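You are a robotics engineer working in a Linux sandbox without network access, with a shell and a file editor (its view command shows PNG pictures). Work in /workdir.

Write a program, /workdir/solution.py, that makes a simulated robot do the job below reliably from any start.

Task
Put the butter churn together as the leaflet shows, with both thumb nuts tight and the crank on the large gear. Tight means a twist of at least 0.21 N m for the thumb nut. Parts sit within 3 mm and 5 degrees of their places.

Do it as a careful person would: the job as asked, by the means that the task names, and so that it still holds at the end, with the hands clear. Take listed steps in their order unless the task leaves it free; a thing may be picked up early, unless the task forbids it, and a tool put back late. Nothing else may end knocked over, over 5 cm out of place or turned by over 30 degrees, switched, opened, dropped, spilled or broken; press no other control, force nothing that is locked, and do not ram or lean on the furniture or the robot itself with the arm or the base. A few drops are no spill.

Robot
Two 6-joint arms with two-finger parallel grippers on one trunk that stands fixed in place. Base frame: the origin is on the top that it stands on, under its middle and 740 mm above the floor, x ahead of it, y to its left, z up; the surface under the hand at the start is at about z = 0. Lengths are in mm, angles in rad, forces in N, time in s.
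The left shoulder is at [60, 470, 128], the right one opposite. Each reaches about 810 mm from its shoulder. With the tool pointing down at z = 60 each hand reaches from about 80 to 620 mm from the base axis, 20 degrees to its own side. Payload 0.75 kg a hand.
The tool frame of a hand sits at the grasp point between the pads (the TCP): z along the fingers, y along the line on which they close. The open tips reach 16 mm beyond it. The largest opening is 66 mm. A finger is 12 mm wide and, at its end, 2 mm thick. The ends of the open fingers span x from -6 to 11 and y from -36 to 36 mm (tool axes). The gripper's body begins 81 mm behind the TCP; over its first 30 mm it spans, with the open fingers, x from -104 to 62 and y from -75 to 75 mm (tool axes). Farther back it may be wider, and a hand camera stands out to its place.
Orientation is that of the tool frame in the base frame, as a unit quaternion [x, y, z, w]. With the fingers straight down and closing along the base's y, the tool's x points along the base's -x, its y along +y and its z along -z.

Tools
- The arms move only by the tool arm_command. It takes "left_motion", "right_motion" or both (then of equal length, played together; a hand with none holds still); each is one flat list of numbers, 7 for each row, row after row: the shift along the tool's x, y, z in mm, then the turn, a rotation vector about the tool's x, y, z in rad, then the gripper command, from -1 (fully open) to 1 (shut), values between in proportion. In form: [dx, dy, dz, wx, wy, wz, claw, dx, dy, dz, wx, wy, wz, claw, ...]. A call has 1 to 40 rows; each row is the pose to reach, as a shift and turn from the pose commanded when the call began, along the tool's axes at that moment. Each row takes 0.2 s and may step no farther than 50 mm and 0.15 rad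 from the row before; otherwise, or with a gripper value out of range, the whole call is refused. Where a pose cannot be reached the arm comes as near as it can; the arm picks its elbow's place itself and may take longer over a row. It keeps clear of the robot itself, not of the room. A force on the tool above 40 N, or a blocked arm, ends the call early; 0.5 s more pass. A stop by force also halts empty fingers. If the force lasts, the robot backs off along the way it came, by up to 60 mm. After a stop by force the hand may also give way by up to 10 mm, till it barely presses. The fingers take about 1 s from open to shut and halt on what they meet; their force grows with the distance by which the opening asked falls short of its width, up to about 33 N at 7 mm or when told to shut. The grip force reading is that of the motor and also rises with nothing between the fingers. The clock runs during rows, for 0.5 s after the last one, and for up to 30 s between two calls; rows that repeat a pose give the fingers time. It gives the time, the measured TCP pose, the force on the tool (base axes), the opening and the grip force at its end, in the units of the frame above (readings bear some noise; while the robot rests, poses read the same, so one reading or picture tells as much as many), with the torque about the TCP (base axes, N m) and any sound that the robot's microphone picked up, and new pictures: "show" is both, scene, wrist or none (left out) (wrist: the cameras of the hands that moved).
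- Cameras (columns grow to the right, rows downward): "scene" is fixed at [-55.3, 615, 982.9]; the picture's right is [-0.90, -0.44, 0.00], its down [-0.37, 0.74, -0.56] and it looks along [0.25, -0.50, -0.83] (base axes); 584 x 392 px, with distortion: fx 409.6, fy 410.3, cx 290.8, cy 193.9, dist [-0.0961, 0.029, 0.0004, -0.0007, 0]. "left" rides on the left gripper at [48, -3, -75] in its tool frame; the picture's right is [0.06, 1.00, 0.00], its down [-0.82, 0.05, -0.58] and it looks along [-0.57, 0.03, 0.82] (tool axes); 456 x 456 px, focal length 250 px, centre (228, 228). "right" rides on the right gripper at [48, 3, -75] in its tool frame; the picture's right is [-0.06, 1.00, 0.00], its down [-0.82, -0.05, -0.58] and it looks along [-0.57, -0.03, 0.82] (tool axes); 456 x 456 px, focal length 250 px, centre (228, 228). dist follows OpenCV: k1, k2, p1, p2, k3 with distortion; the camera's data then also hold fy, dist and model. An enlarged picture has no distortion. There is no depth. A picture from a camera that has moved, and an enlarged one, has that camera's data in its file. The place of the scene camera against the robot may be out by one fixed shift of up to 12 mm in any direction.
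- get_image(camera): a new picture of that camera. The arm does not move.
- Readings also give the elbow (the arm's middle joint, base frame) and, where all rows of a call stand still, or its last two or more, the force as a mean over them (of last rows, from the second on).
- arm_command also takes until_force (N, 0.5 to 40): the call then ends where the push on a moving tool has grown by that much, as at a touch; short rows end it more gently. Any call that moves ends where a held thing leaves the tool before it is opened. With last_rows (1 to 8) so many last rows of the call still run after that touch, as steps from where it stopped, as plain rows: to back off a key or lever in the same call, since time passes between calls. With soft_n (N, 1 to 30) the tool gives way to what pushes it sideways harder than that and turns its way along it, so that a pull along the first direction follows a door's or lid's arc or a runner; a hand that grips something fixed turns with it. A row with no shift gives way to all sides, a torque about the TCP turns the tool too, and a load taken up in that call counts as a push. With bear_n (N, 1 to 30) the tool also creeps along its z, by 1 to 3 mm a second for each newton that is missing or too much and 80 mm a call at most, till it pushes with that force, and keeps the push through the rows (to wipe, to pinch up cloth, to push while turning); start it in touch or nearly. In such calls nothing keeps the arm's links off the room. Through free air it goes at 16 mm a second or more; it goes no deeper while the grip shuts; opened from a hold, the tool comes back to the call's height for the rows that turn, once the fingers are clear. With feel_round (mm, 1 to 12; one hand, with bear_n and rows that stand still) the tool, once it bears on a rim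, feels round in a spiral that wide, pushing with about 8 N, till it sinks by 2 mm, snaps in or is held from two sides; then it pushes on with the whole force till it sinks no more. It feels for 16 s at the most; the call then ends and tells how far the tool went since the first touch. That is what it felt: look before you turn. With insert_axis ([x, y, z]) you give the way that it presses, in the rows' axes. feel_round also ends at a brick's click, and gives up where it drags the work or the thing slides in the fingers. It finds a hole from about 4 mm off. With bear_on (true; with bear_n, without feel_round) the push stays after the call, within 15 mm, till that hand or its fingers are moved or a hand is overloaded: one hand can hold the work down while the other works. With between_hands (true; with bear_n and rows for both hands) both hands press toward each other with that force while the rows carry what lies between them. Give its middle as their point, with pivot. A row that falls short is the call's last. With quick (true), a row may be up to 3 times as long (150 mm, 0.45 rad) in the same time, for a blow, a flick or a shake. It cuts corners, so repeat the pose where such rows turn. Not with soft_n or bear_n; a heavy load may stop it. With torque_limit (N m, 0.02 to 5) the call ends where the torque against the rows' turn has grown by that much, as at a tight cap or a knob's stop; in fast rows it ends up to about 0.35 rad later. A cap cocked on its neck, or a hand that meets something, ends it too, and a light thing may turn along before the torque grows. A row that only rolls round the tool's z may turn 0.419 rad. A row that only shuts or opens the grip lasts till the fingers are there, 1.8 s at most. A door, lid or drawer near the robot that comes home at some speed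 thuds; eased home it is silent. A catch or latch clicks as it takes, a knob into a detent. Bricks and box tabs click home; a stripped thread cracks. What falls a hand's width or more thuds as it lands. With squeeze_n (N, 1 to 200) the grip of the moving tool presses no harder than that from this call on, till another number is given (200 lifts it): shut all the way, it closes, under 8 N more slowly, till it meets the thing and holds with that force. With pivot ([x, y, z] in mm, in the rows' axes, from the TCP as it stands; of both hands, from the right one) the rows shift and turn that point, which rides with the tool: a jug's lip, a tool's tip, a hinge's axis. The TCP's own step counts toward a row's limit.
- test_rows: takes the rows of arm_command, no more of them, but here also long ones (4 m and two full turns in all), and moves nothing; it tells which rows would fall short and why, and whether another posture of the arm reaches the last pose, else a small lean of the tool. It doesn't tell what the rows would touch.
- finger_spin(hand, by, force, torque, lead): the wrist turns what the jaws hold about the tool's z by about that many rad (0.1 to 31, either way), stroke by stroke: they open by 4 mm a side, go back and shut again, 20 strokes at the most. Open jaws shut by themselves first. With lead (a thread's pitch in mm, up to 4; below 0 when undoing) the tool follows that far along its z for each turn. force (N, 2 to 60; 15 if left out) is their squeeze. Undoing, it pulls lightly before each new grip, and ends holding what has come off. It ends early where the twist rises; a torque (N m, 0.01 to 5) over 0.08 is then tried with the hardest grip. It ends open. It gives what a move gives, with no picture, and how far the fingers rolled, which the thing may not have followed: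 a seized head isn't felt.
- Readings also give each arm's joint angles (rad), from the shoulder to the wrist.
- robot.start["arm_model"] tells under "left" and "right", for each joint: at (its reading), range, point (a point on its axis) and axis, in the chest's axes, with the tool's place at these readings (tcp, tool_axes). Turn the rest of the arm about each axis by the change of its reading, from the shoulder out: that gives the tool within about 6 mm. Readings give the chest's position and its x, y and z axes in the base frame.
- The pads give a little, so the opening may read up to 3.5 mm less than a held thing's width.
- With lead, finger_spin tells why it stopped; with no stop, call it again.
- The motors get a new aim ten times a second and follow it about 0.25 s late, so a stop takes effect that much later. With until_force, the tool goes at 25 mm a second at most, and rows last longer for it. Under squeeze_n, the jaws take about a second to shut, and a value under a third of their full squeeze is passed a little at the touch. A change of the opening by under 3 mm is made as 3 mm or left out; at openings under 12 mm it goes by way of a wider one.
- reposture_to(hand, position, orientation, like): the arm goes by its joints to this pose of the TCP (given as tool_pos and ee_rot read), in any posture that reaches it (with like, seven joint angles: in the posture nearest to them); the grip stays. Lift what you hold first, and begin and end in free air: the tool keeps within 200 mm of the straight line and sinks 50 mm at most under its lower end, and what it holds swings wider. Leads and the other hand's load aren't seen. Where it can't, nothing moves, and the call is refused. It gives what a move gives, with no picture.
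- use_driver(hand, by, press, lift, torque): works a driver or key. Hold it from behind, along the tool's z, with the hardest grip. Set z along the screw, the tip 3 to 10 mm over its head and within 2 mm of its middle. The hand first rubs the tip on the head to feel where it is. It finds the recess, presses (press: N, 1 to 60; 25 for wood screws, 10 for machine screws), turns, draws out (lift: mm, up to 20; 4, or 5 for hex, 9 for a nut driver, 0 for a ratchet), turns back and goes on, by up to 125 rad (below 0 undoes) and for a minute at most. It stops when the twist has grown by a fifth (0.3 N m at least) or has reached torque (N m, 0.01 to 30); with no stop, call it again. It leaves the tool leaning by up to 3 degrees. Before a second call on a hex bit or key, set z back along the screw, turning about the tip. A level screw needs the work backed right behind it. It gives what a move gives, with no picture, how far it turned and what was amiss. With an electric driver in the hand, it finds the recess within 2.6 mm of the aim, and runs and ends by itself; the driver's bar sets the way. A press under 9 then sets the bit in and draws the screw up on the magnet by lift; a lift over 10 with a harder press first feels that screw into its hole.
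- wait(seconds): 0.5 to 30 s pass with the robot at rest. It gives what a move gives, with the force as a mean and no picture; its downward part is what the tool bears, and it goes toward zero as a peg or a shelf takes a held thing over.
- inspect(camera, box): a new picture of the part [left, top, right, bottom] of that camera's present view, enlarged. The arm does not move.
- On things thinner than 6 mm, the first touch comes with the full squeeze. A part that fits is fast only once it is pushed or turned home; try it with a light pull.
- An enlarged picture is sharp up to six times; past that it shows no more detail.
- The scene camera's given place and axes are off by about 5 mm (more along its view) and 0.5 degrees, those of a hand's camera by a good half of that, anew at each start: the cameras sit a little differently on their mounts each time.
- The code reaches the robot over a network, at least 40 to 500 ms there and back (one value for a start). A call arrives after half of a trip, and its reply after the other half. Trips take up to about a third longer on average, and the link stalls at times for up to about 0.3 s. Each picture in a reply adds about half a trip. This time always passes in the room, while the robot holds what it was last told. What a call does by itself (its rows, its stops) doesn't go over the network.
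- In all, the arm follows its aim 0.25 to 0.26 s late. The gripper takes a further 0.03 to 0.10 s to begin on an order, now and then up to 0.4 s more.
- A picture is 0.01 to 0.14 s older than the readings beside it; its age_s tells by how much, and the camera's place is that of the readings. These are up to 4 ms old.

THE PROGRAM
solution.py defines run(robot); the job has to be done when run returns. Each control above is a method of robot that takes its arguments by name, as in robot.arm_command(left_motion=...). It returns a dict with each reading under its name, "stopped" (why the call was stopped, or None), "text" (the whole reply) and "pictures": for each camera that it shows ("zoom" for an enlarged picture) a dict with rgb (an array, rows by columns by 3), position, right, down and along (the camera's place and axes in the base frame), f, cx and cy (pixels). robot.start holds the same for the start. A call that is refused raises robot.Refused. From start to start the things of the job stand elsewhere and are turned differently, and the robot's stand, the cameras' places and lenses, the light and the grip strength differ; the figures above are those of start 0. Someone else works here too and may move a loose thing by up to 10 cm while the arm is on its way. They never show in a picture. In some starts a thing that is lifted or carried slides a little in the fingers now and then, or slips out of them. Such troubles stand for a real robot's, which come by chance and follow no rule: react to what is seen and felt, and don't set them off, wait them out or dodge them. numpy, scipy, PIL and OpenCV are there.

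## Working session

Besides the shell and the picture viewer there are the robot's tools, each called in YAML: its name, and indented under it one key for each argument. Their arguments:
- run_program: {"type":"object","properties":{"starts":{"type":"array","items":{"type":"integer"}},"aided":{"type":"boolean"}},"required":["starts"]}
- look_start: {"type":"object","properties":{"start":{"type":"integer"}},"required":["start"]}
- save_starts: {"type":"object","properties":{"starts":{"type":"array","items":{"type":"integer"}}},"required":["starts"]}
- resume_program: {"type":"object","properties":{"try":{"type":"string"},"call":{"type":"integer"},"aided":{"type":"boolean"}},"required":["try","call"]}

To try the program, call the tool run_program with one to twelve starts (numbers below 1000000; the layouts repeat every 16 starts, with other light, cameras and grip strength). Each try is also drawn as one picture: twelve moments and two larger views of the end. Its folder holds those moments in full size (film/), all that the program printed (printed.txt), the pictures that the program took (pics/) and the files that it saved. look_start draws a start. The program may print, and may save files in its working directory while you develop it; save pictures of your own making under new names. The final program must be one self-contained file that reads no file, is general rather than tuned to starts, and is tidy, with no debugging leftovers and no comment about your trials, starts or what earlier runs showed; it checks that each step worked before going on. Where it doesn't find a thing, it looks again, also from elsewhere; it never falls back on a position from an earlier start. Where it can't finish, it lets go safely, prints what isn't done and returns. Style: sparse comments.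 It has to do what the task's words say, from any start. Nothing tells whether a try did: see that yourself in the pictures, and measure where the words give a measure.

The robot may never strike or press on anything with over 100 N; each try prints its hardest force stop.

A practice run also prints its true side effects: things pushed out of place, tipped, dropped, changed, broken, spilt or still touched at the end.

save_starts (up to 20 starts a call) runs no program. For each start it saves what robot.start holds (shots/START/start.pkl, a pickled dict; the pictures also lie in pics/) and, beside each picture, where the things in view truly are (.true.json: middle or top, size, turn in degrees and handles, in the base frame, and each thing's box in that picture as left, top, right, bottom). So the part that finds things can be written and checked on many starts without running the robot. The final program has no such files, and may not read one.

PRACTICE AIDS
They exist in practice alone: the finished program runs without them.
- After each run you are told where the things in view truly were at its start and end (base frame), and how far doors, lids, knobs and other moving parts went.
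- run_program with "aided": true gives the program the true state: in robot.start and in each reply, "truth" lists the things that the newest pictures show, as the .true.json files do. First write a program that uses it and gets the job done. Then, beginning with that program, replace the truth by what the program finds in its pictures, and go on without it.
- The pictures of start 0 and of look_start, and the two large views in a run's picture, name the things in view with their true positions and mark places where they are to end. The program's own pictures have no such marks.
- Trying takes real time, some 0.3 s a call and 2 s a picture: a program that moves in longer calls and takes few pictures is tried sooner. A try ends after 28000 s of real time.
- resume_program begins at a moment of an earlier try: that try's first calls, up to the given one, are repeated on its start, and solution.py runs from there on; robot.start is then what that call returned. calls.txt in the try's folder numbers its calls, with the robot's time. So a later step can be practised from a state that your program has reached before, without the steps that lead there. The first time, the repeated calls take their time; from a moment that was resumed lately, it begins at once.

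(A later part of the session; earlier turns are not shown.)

```bash
cd /workdir && wc -l src/*.py && cat src/h_handling.py src/e_room.py
```

```text
   345 src/a_geometry.py
   206 src/b_belief.py
   201 src/c_vision.py
   158 src/d_arm.py
   141 src/e_room.py
   108 src/f_bench.py
   245 src/g_search.py
   412 src/h_handling.py
   285 src/i_churn.py
    17 src/z_run.py
  2118 total


# ---------------------------------------------------------------- picking and placing

ANY_TURN = np.arange(24) * PI / 12


class Hold:
    """Where the fingertips go on a part, and at which turns about the upright they may close."""

    def __init__(self, point, width, turns=ANY_TURN, spare=14.0, pad=2.5, cost=0.0, leans=(0, 12, -12, 24, -24, 36)):
        self.point, self.turns, self.leans = np.array(point, float), turns, np.array(leans) * DEG
        self.width, self.opening, self.pad, self.cost = width, min(width + spare, Arm.WIDEST), pad, cost

    def grasps(self):
        """Poses of the tool in the part's frame, each after its cost."""
        for lean, yaw in product(self.leans, self.turns):
            R, tips = pointing(yaw, lean), self.point + (0, 0, 5 * abs(np.sin(lean)))
            yield self.cost + 15 * lean ** 2, pose(tips - R @ (self.pad, 0, 16), R)

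    def felt(self, arm):
        return max(self.width - 4, 1.5) < arm.width < self.width + 3


class Pinch(Hold):
    """A hold across a part that lies tipped over at T, if it can be with the hand leaning toward the part's top."""

    WAISTS = {"dasher": ((0, 0, 85), 11.8), "nut": ((0, 0, 9.5), 27.2), "small gear": ((0, 0, 4.6), 29),
              "large gear": ((0, 0, 4.6), 59), "crank": ((25.6, 0, 28), 20)}

    def __init__(self, kind, T, leans=(0, 12, 24, 32, 38, -12, -24, -36)):
        self.tilt, up = tilt_of(T), np.arctan2(T[2, 1], T[2, 0])
        super().__init__(*self.WAISTS[kind], ANY_TURN if self.tilt > 165 * DEG else [up], leans=leans)

    def grasps(self):
        for lean, up in product(self.tilt - self.leans, self.turns):
            for R in (pointing(up, -lean), pointing(up + PI, lean)):
                yield 6 * lean, pose(self.point - R @ (self.pad, 0, 12), R)


class FacePinch(Hold):
    """A hold by the two faces of a part that stands on edge at T."""

    FACES = {"nut": (4, 15), "small gear": (6, 19), "large gear": (21, 9.2), "crank": (5, 11)}

    def __init__(self, kind, T):
        self.up, (radius, width) = np.arctan2(T[2, 1], T[2, 0]), self.FACES[kind]
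        super().__init__(rot_z(self.up) @ (radius, 0, width / 2), width, leans=(0, 15, -15, 30, -30, 45, -45))

    def grasps(self):
        for lean, roll in product(self.leans, (PI / 2, -PI / 2)):
            R = rot_z(self.up + lean) @ rot_y(-PI / 2) @ rot_z(roll)
            yield 11 + 3 * lean ** 2, pose(self.point - R @ (self.pad, 0, 10), R)


def off_centre(radius, height, width):
    return [Hold(rot_z(a) @ (radius, 0, height), width, (a, a + PI), cost=radius) for a in ANY_TURN[::2]]


HOLDS = {
    "jar": [Hold((50 * np.cos(a), 50 * np.sin(a), JAR_TOP - 24), 4, (a - PI / 2, a + PI / 2), 22)
            for a in np.arange(16) * PI / 8],
    "dasher": [Hold((0, 0, 103), 11.8, spare=18)],
    "lid": [Hold((66, 0, 7), 36, [PI]), Hold((-66, 0, 7), 36, [0])],
    "nut": [Hold((0, 0, 4), 27.2, ANY_TURN[1::2], pad=0)],
    "small gear": [Hold((0, 0, 12.6), 15.5, ANY_TURN[::6], 17), Hold((0, 0, 12.6), 20.5, ANY_TURN[3::6], 12, cost=2)],
    "large gear": [Hold((0, 0, 11.5), 19)],
    "crank": [Hold((-12, 0, 2), 22, [0])],
}
# Good enough to move a part about the table, but not to fit it.
LOOSE_HOLDS = {
    "nut": off_centre(7, 4, 27) + off_centre(11, 4, 25),
    "small gear": off_centre(8, 3.5, 27) + off_centre(12, 3.5, 25),
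    "crank": [Hold((25.6, 0, 18), 18, ANY_TURN[2:-1], 18)],
}


class Seat:
    """A place for a part: its mating point goes to spot on base, at one of the turns.

    It slides down from the height entry, past rims of (height, thing to aim at or None).
    """

    def __init__(self, base, spot, entry, rims=(), turns=ANY_TURN, mate=np.eye(4)):
        self.base, self.spot, self.mate = base, pose(spot), mate
        self.entry, self.rims, self.turns = entry, rims, turns

    def centre(self):
        return self.base.world() @ self.spot if self.base else self.spot

    def world(self, yaw, lift=0.0):
        return self.centre() @ flat(0, 0, lift, yaw) @ inv(self.mate)

    def misfit(self, T):
        """Where a part at pose T has its mating point, in the seat's frame."""
        return inv(self.centre()) @ T @ self.mate


class Hands(Search):
    HOVER = 50.0
    SLIDE = np.array([1, 0.2, 1, 0.4 * DEG, 2 * DEG, 0.6 * DEG])
    whim = 0.0

    def placing(self, room, grasp, seat):
        """The easiest turn at which a part held by grasp goes to its seat, and its cost."""
        def cost(yaw):
            above = room.cost(seat.world(yaw, seat.entry + 12) @ grasp, 4)
            return above if above == np.inf else above + room.arm.strain(room.arm.tool.inverse(seat.world(yaw) @ grasp))
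        return min((cost(yaw), yaw) for yaw in seat.turns)

    def plan(self, arm, part, seat, holds=None):
        """The cheapest hold and grasp with which one arm takes a part to its seat."""
        holds, options = holds or HOLDS[part.kind] + ([] if seat and seat.base else LOOSE_HOLDS.get(part.kind, [])), []
        room, others = Room(arm, self.things, holds[0].opening), [t for t in self.things if t is not part]
        for hold in holds:
            for cost, grasp in hold.grasps():
                T = part.world() @ grasp
                cost += room.cost(T) + self.whim * RNG.random()
                if cost < np.inf:
                    options.append((cost + room.cost(raised(T, self.HOVER), 4), hold, grasp))
        best = (np.inf, None, None)
        for cost, hold, grasp in sorted(options, key=lambda o: o[0]):
            if cost + 1 >= best[0]:
                break
            closing = Room(arm, others, hold.opening, stroke=hold.opening - hold.width)
            cost += closing.cost(part.world() @ grasp) - arm.strain(arm.tool.inverse(part.world() @ grasp))
            if seat and cost < best[0]:
                cost += self.placing(Room(arm, self.things, hold.opening, part, inv(grasp)), grasp, seat)[0]
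            if cost < best[0]:
                best = (cost, hold, grasp)
        return (*best, arm)

    def best_plan(self, part, seat, holds=None):
        return min((self.plan(arm, part, seat, holds) for arm in self.arms), key=lambda plan: plan[0])

    def seize(self, arm, part, hold, grasp):
        """Bring the open fingers round a thing by sight, and shut them."""
        def over(height):
            return raised(part.world() @ grasp, height)
        arm.grip(hold.opening)
        self.travel(arm, over(self.HOVER))
        part.loosen(spread(1, 0, 0, 1))
        for other, seen in self.look(arm).items():
            loose = other is not part and other.kind != "stand" and not other.fitted
            if loose and seen is False and self.whim < 2 and self.study(arm, other) is False:
                self.lose(other, "is not where it was")
        spun = inv(self.confirm(arm, part))
        grasp, point = spun @ grasp, apply(spun, hold.point)
        above = min(part.points()[:, 2].max() - apply(over(0), (0, 0, 16))[2] + 6, 30 if part.kind != "dasher" else 48)
        arm.straight(over(above))
        arm.settle(over(above), 1.5)
        if self.study(arm, part) is False:
            self.lose(part, "is not where it was")
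        arm.straight(over(2))
        arm.settle(over(0))
        arm.relax()
        arm.grip(0, squeeze_n=200)
        if not hold.felt(arm):
            part.loosen(spread(4, 1, 2, 10))
            raise Trouble("the fingers missed the %s (opening %.1f)" % (part.kind, arm.width))
        return point

    def pick(self, arm, part, hold, grasp, lift=30):
        point = self.seize(arm, part, hold, grasp)
        local = inv(arm.tool.world()) @ part.world()
        local[1, 3] -= apply(local, point)[1]
        part.put(arm.tool, local, spread(1, 1, 0.8, 3))
        arm.held, arm.hold, part.fitted = part, hold, False
        arm.rise(lift, 8)
        self.gauge(arm)

    def gauge(self, arm):
        """Measure how the part lies in the fingers, where it may have slid; tells whether it was seen."""
        part, cov, fits = arm.held, self.belief.cov, []
        view = self.close_up(arm, apply(part.world(), part.shape.points * 1.15))

        def suppose(slide):
            self.belief.cov = cov.copy()
            part.loosen(self.SLIDE * slide, inv(part.local))
            part.loosen(spread(0, 2 * slide, 0, 0), pose(R=part.world()[:3, :3].T))
        for slide in (0.3, 1, 2, 4, 7) if view else ():
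            suppose(slide)
            match = self.match(arm, view, part, 3000)
            if len(match.edges) >= 30 and match.quality >= part.shape.par:
                fits.append((match.quality - 0.005 * slide, slide, match))
            if match.quality > 0.85:
                break
        self.belief.cov = cov
        if fits:
            _, slide, match = max(fits, key=lambda fit: fit[0])
            suppose(max(slide, 2))
            self.belief.update(arm.camera, part, match.seen, match.information)
        return bool(fits)

    def watch(self, arm, seat, part):
        """Measure a part and the work round its seat in one picture."""
        view = self.close_up(arm, apply(seat.centre(), rod(max(45, part.shape.radius + 15), -10, seat.entry + 25)))
        if arm.held:
            part.loosen(self.SLIDE, inv(part.local))
        work = [t for t in self.things if t is part or t.known and (t.fitted or t.kind == "stand")]
        seen = {t: self.observe(arm, view, t) for t in work}
        if arm.held and seen[part] is False:
            self.gauge(arm)
        return seen

    def offset(self, arm, seat, yaw, q=None):
        """How far the held part's mating point is from its seat: x, y, height and turn."""
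        T = seat.misfit(arm.tool.forward(arm.tool.q if q is None else q) @ arm.held.local)
        return np.r_[T[:3, 3], wrap(yaw_of(T) - yaw)]

    def posture(self, arm, seat, yaw, wanted):
        """The joints that give a wanted offset with the waist and the elbow left as they are."""
        q, free = arm.tool.q.copy(), np.eye(6)[[1, 3, 4, 5]]
        for _ in range(3):
            now = self.offset(arm, seat, yaw, q)
            rates = np.array([self.offset(arm, seat, yaw, q + 1e-4 * joint) - now for joint in free]) * 1e4
            q += np.linalg.solve(rates.T, wanted - now) @ free
        return q

    def aim(self, arm, seat, yaw, wanted, within=0.4):
        """Nudge the wrist till a dip of the shoulder alone would give the wanted offset."""
        off_axis = norm((arm.held.local @ seat.mate)[:2, 3])
        levers = np.array([0, 0, 0, 200, 200, np.hypot(0.5 * arm.held.shape.radius, off_axis)])
        for _ in range(9):
            q = self.posture(arm, seat, yaw, wanted)
            miss = (q - arm.tool.q) * levers
            if norm(miss) < within:
                break
            arm.follow([np.where(abs(miss) > within / 2, q, arm.tool.q)])

    def dip(self, arm, seat, yaw, height):
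        q = arm.tool.q.copy()
        q[1] = self.posture(arm, seat, yaw, (0, 0, height, 0))[1]
        arm.follow([q], 2, False)
        return self.offset(arm, seat, yaw)[2]

    def scrub(self, arm, seat, yaw, height, radius):
        """Rub the part round a small circle while the shoulder bears down toward height."""
        now, shoulder = self.offset(arm, seat, yaw), self.posture(arm, seat, yaw, (0, 0, height, 0))[1]
        circle = polygon(radius, 10) + [(radius, 0), (0, 0)]
        path = np.array([self.posture(arm, seat, yaw, now + (*aside, 0, 0)) for aside in circle])
        path[:, 1] = shoulder
        arm.follow(path, 0.9, False)
        return self.offset(arm, seat, yaw)[2]

    def engage(self, arm, seat, yaw, level, guide=None):
        """Peck and rub lightly, ever farther round, till the part slips past the rim at level."""
        touch, past = level, max(level - 2.5, 2.5)
        for k, aside in enumerate([(0, 0)] * 2 + polygon(1.3, 3) + polygon(-2.2, 5)):
            for lift in (3.5, 6, 9):
                height = self.offset(arm, seat, yaw)[2]
                if k and height < past:
                    return
                if height < touch + 1.2:
                    self.dip(arm, seat, yaw, touch + lift)
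            if k:
                self.watch(arm, seat, arm.held)
            centre = apply(inv(seat.centre()) @ guide.world(), (0, 0, guide.shape.height))[:2] if guide else (0, 0)
            turned = (0, 0, 1, -1)[k % 4] * 4 * DEG * (arm.held.shape.radius < 50)
            self.aim(arm, seat, yaw, (*np.add(centre, aside), level, turned))
            touch = self.dip(arm, seat, yaw, level - 5)
            if touch >= past:
                touch = self.scrub(arm, seat, yaw, level - 5, 1.5 if k == 1 else 1)
            if touch < past:
                return
        raise Trouble("the %s does not go in" % arm.held.kind)

    def lower(self, arm, seat, yaw):
        """Let the part down in steps till something bears it, and tell at which height."""
        height = self.offset(arm, seat, yaw)[2]
        while True:
            goal = max(height - max(6, 0.6 * height), -2.5)
            arm.straight(seat.world(yaw, goal) @ inv(arm.held.local), max(3, height / 8), goal > 3 and not seat.rims)
            self.watch(arm, seat, arm.held)
            height = self.offset(arm, seat, yaw)[2]
            if height > goal + 2.5 or goal < 0:
                return height

    def check_stand(self, arm):
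        stand = self.thing("stand")
        stand.loosen(spread(2, 0, 0, 0.7))
        seen = self.look(arm)
        if seen[stand] is False and not any(hit for t, hit in seen.items() if t.fitted):
            self.lose(stand, "is not where it was")

    def approach(self, arm, seat):
        """Carry the part to just above its seat; gives the turn at which it is to go in."""
        part, room = arm.held, self.room(arm)
        cost, yaw = self.placing(room, inv(part.local), seat)
        if cost == np.inf:
            raise Trouble("the %s cannot reach its place in this grip" % part.kind)

        def over(lift):
            return seat.world(yaw, seat.entry + lift) @ inv(part.local)
        # The part hides its seat, so that is first seen from a little way off.
        inward = (arm.linkage.shoulder - over(0)[:3, 3]) * (1, 1, 0)
        peeks = [pose(over(0)[:3, 0] * (-35, -35, 0)) @ over(18)]
        if part.shape.radius > 50:
            peeks = [pose(share * inward) @ over(lift) for lift in (55, 35) for share in (0, 0.02, 0.04)]
        peek = [T for T in peeks if seat.base and room.cost(T, 6) < np.inf]
        self.travel(arm, peek[0] if peek else over(15))
        if not self.gauge(arm) and seat.base:
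            raise Trouble("the %s has shifted in the fingers" % part.kind)
        if seat.base:
            self.check_stand(arm)
        else:
            self.look(arm)
        if peek:
            self.watch(arm, seat, part)
            arm.straight(over(12))
        arm.straight(over(4), 6)
        arm.settle(over(4), 1.5)
        self.watch(arm, seat, part)
        return yaw

    def place(self, arm, seat):
        part, stand = arm.held, self.thing("stand")
        yaw = self.approach(arm, seat)
        for level, guide in seat.rims:
            self.engage(arm, seat, yaw, level, guide)
        for _ in range(3):
            height = self.lower(arm, seat, yaw)
            if height < 3.2 or not seat.base:
                break
            self.engage(arm, seat, yaw, height)
        else:
            raise Trouble("the %s does not go down" % part.kind)
        # A seat without a rim does not centre its part.
        for _ in range(3 if seat.base and not seat.rims else 0):
            if norm(self.offset(arm, seat, yaw)[:2]) > 0.7:
                self.engage(arm, seat, yaw, 1.5)
                self.watch(arm, seat, part)
        self.release(arm, stand if seat.base else None)

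    def release(self, arm, base):
        part, hold = arm.held, arm.hold
        arm.relax()
        arm.held = None
        part.put(base, inv(base.world()) @ part.world() if base else part.world(), spread(1, 1.5, 1.5, 3))
        part.fitted = base is not None
        arm.grip(hold.opening)
        arm.rise(min(part.shape.height - hold.point[2], 42) + 18)

    def table_seats(self, part, arms, lie=np.eye(4)):
        """Bare places on the table with the turns at which a part has room there, the handiest first."""
        places = np.mgrid[140:440:30, -330:460:30].reshape(2, -1).T
        far = np.max([abs(norm(places - arm.linkage.shoulder[:2], axis=1) - 350) for arm in arms], axis=0)
        hulls = [planes(other.points()[:, :2]) for other in self.things if other.known and other is not part]
        for place in places[np.argsort(far + 0.5 * abs(places[:, 0] - 240))]:
            outlines = (apply(flat(*place, 0, yaw) @ lie, part.shape.points)[:, :2] for yaw in ANY_TURN)
            roomy = [all((points @ h[:, :2].T + h[:, 2]).min(0).max() > 18 for h in hulls) for points in outlines]
            if any(roomy):
                yield Seat(None, (*place, 0), 12, turns=ANY_TURN[roomy], mate=inv(lie))

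    def set_down(self, arm):
        """Put the held part on the table, as nearly upright as the hand can lean, and handy for righting it."""
        part, room, grasp = arm.held, self.room(arm), inv(arm.held.local)
        hand = Room(arm, [t for t in self.things if t is not part], arm.hold.opening)
        axis = np.cross((0, 0, 1), grasp[:3, 2])

        def handy(T):
            tipped = tilt_of(T) > 1 and part.kind in Pinch.WAISTS and self.whim < 2
            again = Pinch(part.kind, T, [32]).grasps() if tipped else [(0, grasp)]
            return hand.cost(T @ grasp) < 3.5 and any(hand.cost(T @ other) < 3.5 for _, other in again)
        for tilt in np.arange(0, PI - tilt_of(grasp) + 0.01, 6 * DEG):
            lie = part.shape.resting(turn(axis * tilt / (norm(axis) + 1e-9)))
            for seat in islice(self.table_seats(part, [arm], lie), 20):
                seat.turns = [yaw for yaw in seat.turns if handy(seat.world(yaw))]
                if seat.turns and self.placing(room, grasp, seat)[0] < 5:
                    self.place(arm, seat)
                    return part.forget()
        raise Trouble("there is no room to set the %s down" % part.kind)

    def let_down(self, arm):
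        """Lower the held part where it is till something bears it, and let go."""
        sunk = np.inf
        while sunk > 3:
            here = arm.tool.world()
            arm.straight(raised(here, -10), 3, False)
            sunk = here[2, 3] - arm.tool.world()[2, 3]
        self.release(arm, None)

    def right(self, part):
        """Turn a part that has tipped over toward upright, and find it again."""
        if part.kind not in Pinch.WAISTS:
            raise Halt("the %s has tipped over" % part.kind)
        holds = [Pinch(part.kind, part.world())]
        if part.kind in FacePinch.FACES and tilt_of(part.world()) < 150 * DEG:
            holds.append(FacePinch(part.kind, part.world()))
        cost, hold, grasp, arm = min((self.best_plan(part, None, [hold]) for hold in holds), key=lambda plan: plan[0])
        if cost == np.inf:
            raise Trouble("the %s has tipped over where it cannot be taken hold of" % part.kind)
        self.pick(arm, part, hold, grasp)
        self.set_down(arm)
        self.locate(part)

    def relay(self, part, seat, taker):
        """The cheapest plan that puts a part down where taker can bring it to its seat, and that place."""
        giver = self.best_plan(part, None)[3]
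        best, lying = (np.inf, None, None), (part.parent, part.local)
        for k, rest in enumerate(islice(self.table_seats(part, (giver, taker)), 30)):
            if k > 3 and best[0] < np.inf:
                break
            cost, hold, grasp, _ = plan = self.plan(giver, part, rest)
            if cost < best[0]:
                yaw = self.placing(Room(giver, self.things, hold.opening, part, inv(grasp)), grasp, rest)[1]
                part.parent, part.local = None, rest.world(yaw)
                cost += self.plan(taker, part, seat)[0]
                part.parent, part.local = lying
                rest.turns = [turn for turn in rest.turns if abs(wrap(turn - yaw)) < 0.3]
                best = min(best, (cost, plan, rest), key=lambda b: b[0])
        return best


# ---------------------------------------------------------------- keeping clear

def padded(solids):
    """The planes of convex solids as one array."""
    faces = [planes(s) for s in solids]
    return np.array([np.resize(f, (max(map(len, faces)), 4)) for f in faces])


class Room:
    """The gap between one arm, with what it carries, and everything else."""

    LINK_RADIUS, BODY_MARGIN, FAR = 48.0, 7.0, 40.0
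    SPANS = np.array([500, 500, 350, 200, 200, 130])

    def __init__(self, arm, things, opening, load=None, grasp=None, stroke=0.0):
        self.arm, self.load = arm, load
        others = [t.points() for t in things if t.known and t is not load]
        self.points = np.vstack(others + [np.zeros((0, 3))])
        x, y, _ = arm.linkage.shoulder
        columns = [(x, side * y, z, r) for side in (1, -1) for z, r in ((25, 105), (70, 70), (120, 70), (170, 70))]
        columns += [(0, 0, z, 60) for z in range(20, 500, 40)]
        self.fixed = np.vstack([arc(*c)[::12, :3] for c in columns])
        self.floor = max([t.shape.height + 15 for t in things if not t.known], default=0)
        # The leaflet leans back just beyond the work.
        self.back = max(self.points[:, 0].max(initial=0), 450)
        solids = hand_solids(opening, stroke) + ([apply(grasp, s) for s in load.shape.bulk] if load else [])
        self.corners, self.faces = np.vstack(solids), padded(solids)
        self.tips = np.vstack(both_fingers(FINGER[:4], opening))
        self.faces[2:6, :, 3] -= self.BODY_MARGIN
        self.skirt = np.hstack([np.full(len(s), self.BODY_MARGIN * (2 <= k < 6)) for k, s in enumerate(solids)])

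    def gap(self, q):
        T = self.arm.tool.forward(q)
        corners = apply(T, self.corners)
        # Going by its readings, the robot keeps the fingertips off the arm's own column.
        tips = apply(self.arm.linkage.forward(q), self.tips) - self.arm.linkage.shoulder
        gaps = [self.FAR, (corners[:, 2] - self.skirt).min() - self.floor,
                (self.back + 0.45 * corners[:, 2] - corners[:, 0]).min(),
                norm(tips[:, :2], axis=1).min() - self.arm.keep_off]
        points = np.vstack([self.points, self.fixed])
        points = points[((points > corners.min(0) - self.FAR) & (points < corners.max(0) + self.FAR)).all(1)]
        if len(points):
            gaps.append((self.faces[..., :3] @ apply(inv(T), points).T + self.faces[..., 3:]).max(1).min())
        joints = self.arm.linkage.chain(self.arm.tool.bent(q))[1]
        tall = self.points[self.points[:, 2] > 60]
        for a, b in ((joints[1], joints[2]), (joints[2], joints[3])):
            if len(tall):
                share = ((tall - a) @ (b - a) / norm(b - a) ** 2).clip(0, 1)
                gaps.append(norm(tall - a - share[:, None] * (b - a), axis=1).min() - self.LINK_RADIUS)
        return min(gaps)

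    def cost(self, T, least=1.0):
        """How awkward a pose is; infinite where it cannot be had."""
        q = self.arm.tool.inverse(T)
        strain = self.arm.strain(q)
        if strain == np.inf:
            return strain
        gap = self.gap(q)
        return np.inf if gap < least else strain + 3 / (gap - least + 1)

    def passable(self, start, goal, margin):
        """A test for the postures on a way: they are to keep the margin, which tapers off toward both ends."""
        ends = [(self.arm.tool.forward(q), min(0.8 * self.gap(q), self.gap(q)) - 0.5) for q in (start, goal)]

        def test(q):
            T = self.arm.tool.forward(q)
            room = [gap + 0.3 * np.hypot(*(T - end)[:2, 3]) + 4 * norm(T[:3, :3] - end[:3, :3]) for end, gap in ends]
            return self.gap(q) >= min(margin, *room)
        return test

    def between(self, *stops):
        """Postures about 10 mm apart along a way."""
        for a, b in zip(stops, stops[1:]):
            yield from np.linspace(a, b, 2 + int(norm((b - a) * self.SPANS) / 10))[1:]

    def lifted(self, q, height):
        """The posture above q, drawn in toward the shoulder as far as that height asks."""
        T = self.arm.tool.forward(q)
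        T[2, 3] = max(T[2, 3], height)
        inward = np.r_[(self.arm.linkage.shoulder - T[:3, 3])[:2], 0]
        for share in np.arange(0, 0.6, 0.02):
            above = self.arm.tool.inverse(pose(share * inward) @ T)
            if self.arm.strain(above) < np.inf:
                return above
        return q

    def detours(self, start, goal):
        """Lists of stops, the lowest first; a load goes round things rather than over them."""
        begin, end = (self.arm.tool.forward(q) for q in (start, goal))
        low = min(begin[2, 3], end[2, 3])
        asides = polygon(120, 24) + polygon(180, 24) if self.load and end[2, 3] - low < 80 else []
        asides.sort(key=lambda aside: norm((end - begin)[:2, 3] + aside) + norm(aside))
        middles = [self.arm.tool.inverse(pose((*aside, 0)) @ end) for aside in asides[:32]]
        for rise in (0, 25, 50, 80, 110, 150, 190, 230, 280, 340):
            yield [self.lifted(start, low + rise), self.lifted(goal, low + rise)]
            for middle in middles if 0 < rise <= 50 else []:
                if self.arm.strain(middle) < np.inf:
                    yield [self.lifted(q, low + rise) for q in (start, middle, goal)]

    def explore(self, start, goal, passable):
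        """Stops found by growing two trees of random steps till they meet, or None."""
        trees = [[[start]], [[goal]]]
        ceiling = 60 + max(280, *(self.arm.linkage.forward(q)[2, 3] for q in (start, goal)))

        def free(q):
            T, easy = self.arm.linkage.forward(q), self.arm.strain(q) < np.inf or abs(q - start).max() < 0.15
            return easy and T[2, 2] < -0.4 and T[2, 3] < ceiling and passable(q)
        for k in range(2500):
            aim, ways = start + RNG.uniform(-0.1, 1.1, 6) * (goal - start) + RNG.normal(0, 0.4, 6), {}
            for side, length in ((k % 2, 10), (1 - k % 2, None)):
                tips = np.array([way[-1] for way in trees[side]])
                ways[side] = trees[side][norm((tips - aim) * self.SPANS, axis=1).argmin()]
                steps = list(takewhile(free, islice(self.between(ways[side][-1], aim), length)))
                if not steps:
                    break
                aim, ways[side] = steps[-1], ways[side] + steps[-1:]
                trees[side].append(ways[side])
            if len(ways) == 2 and np.allclose(ways[0][-1], ways[1][-1]):
                return self.shorten(ways[0] + ways[1][-2::-1], free)
        return None

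    def shorten(self, stops, free):
        """The stops after the first, without those that can be passed by."""
        for k in range(len(stops) - 1, 0, -1):
            if k == 1 or all(map(free, self.between(stops[0], stops[k]))):
                return [stops[k]] + self.shorten(stops[k:], free)
        return []

    def route(self, goal):
        start = self.arm.tool.q
        tests = [self.passable(start, goal, margin) for margin in (22, 12, 8)]
        for test, stops in product(tests[:2], self.detours(start, goal)):
            if all(map(test, self.between(start, *stops, goal))):
                return [*stops, goal]
        for test in tests:
            stops = self.explore(start, goal, test)
            if stops:
                return stops
        raise Trouble("the %s arm has no clear way" % self.arm.side)
```

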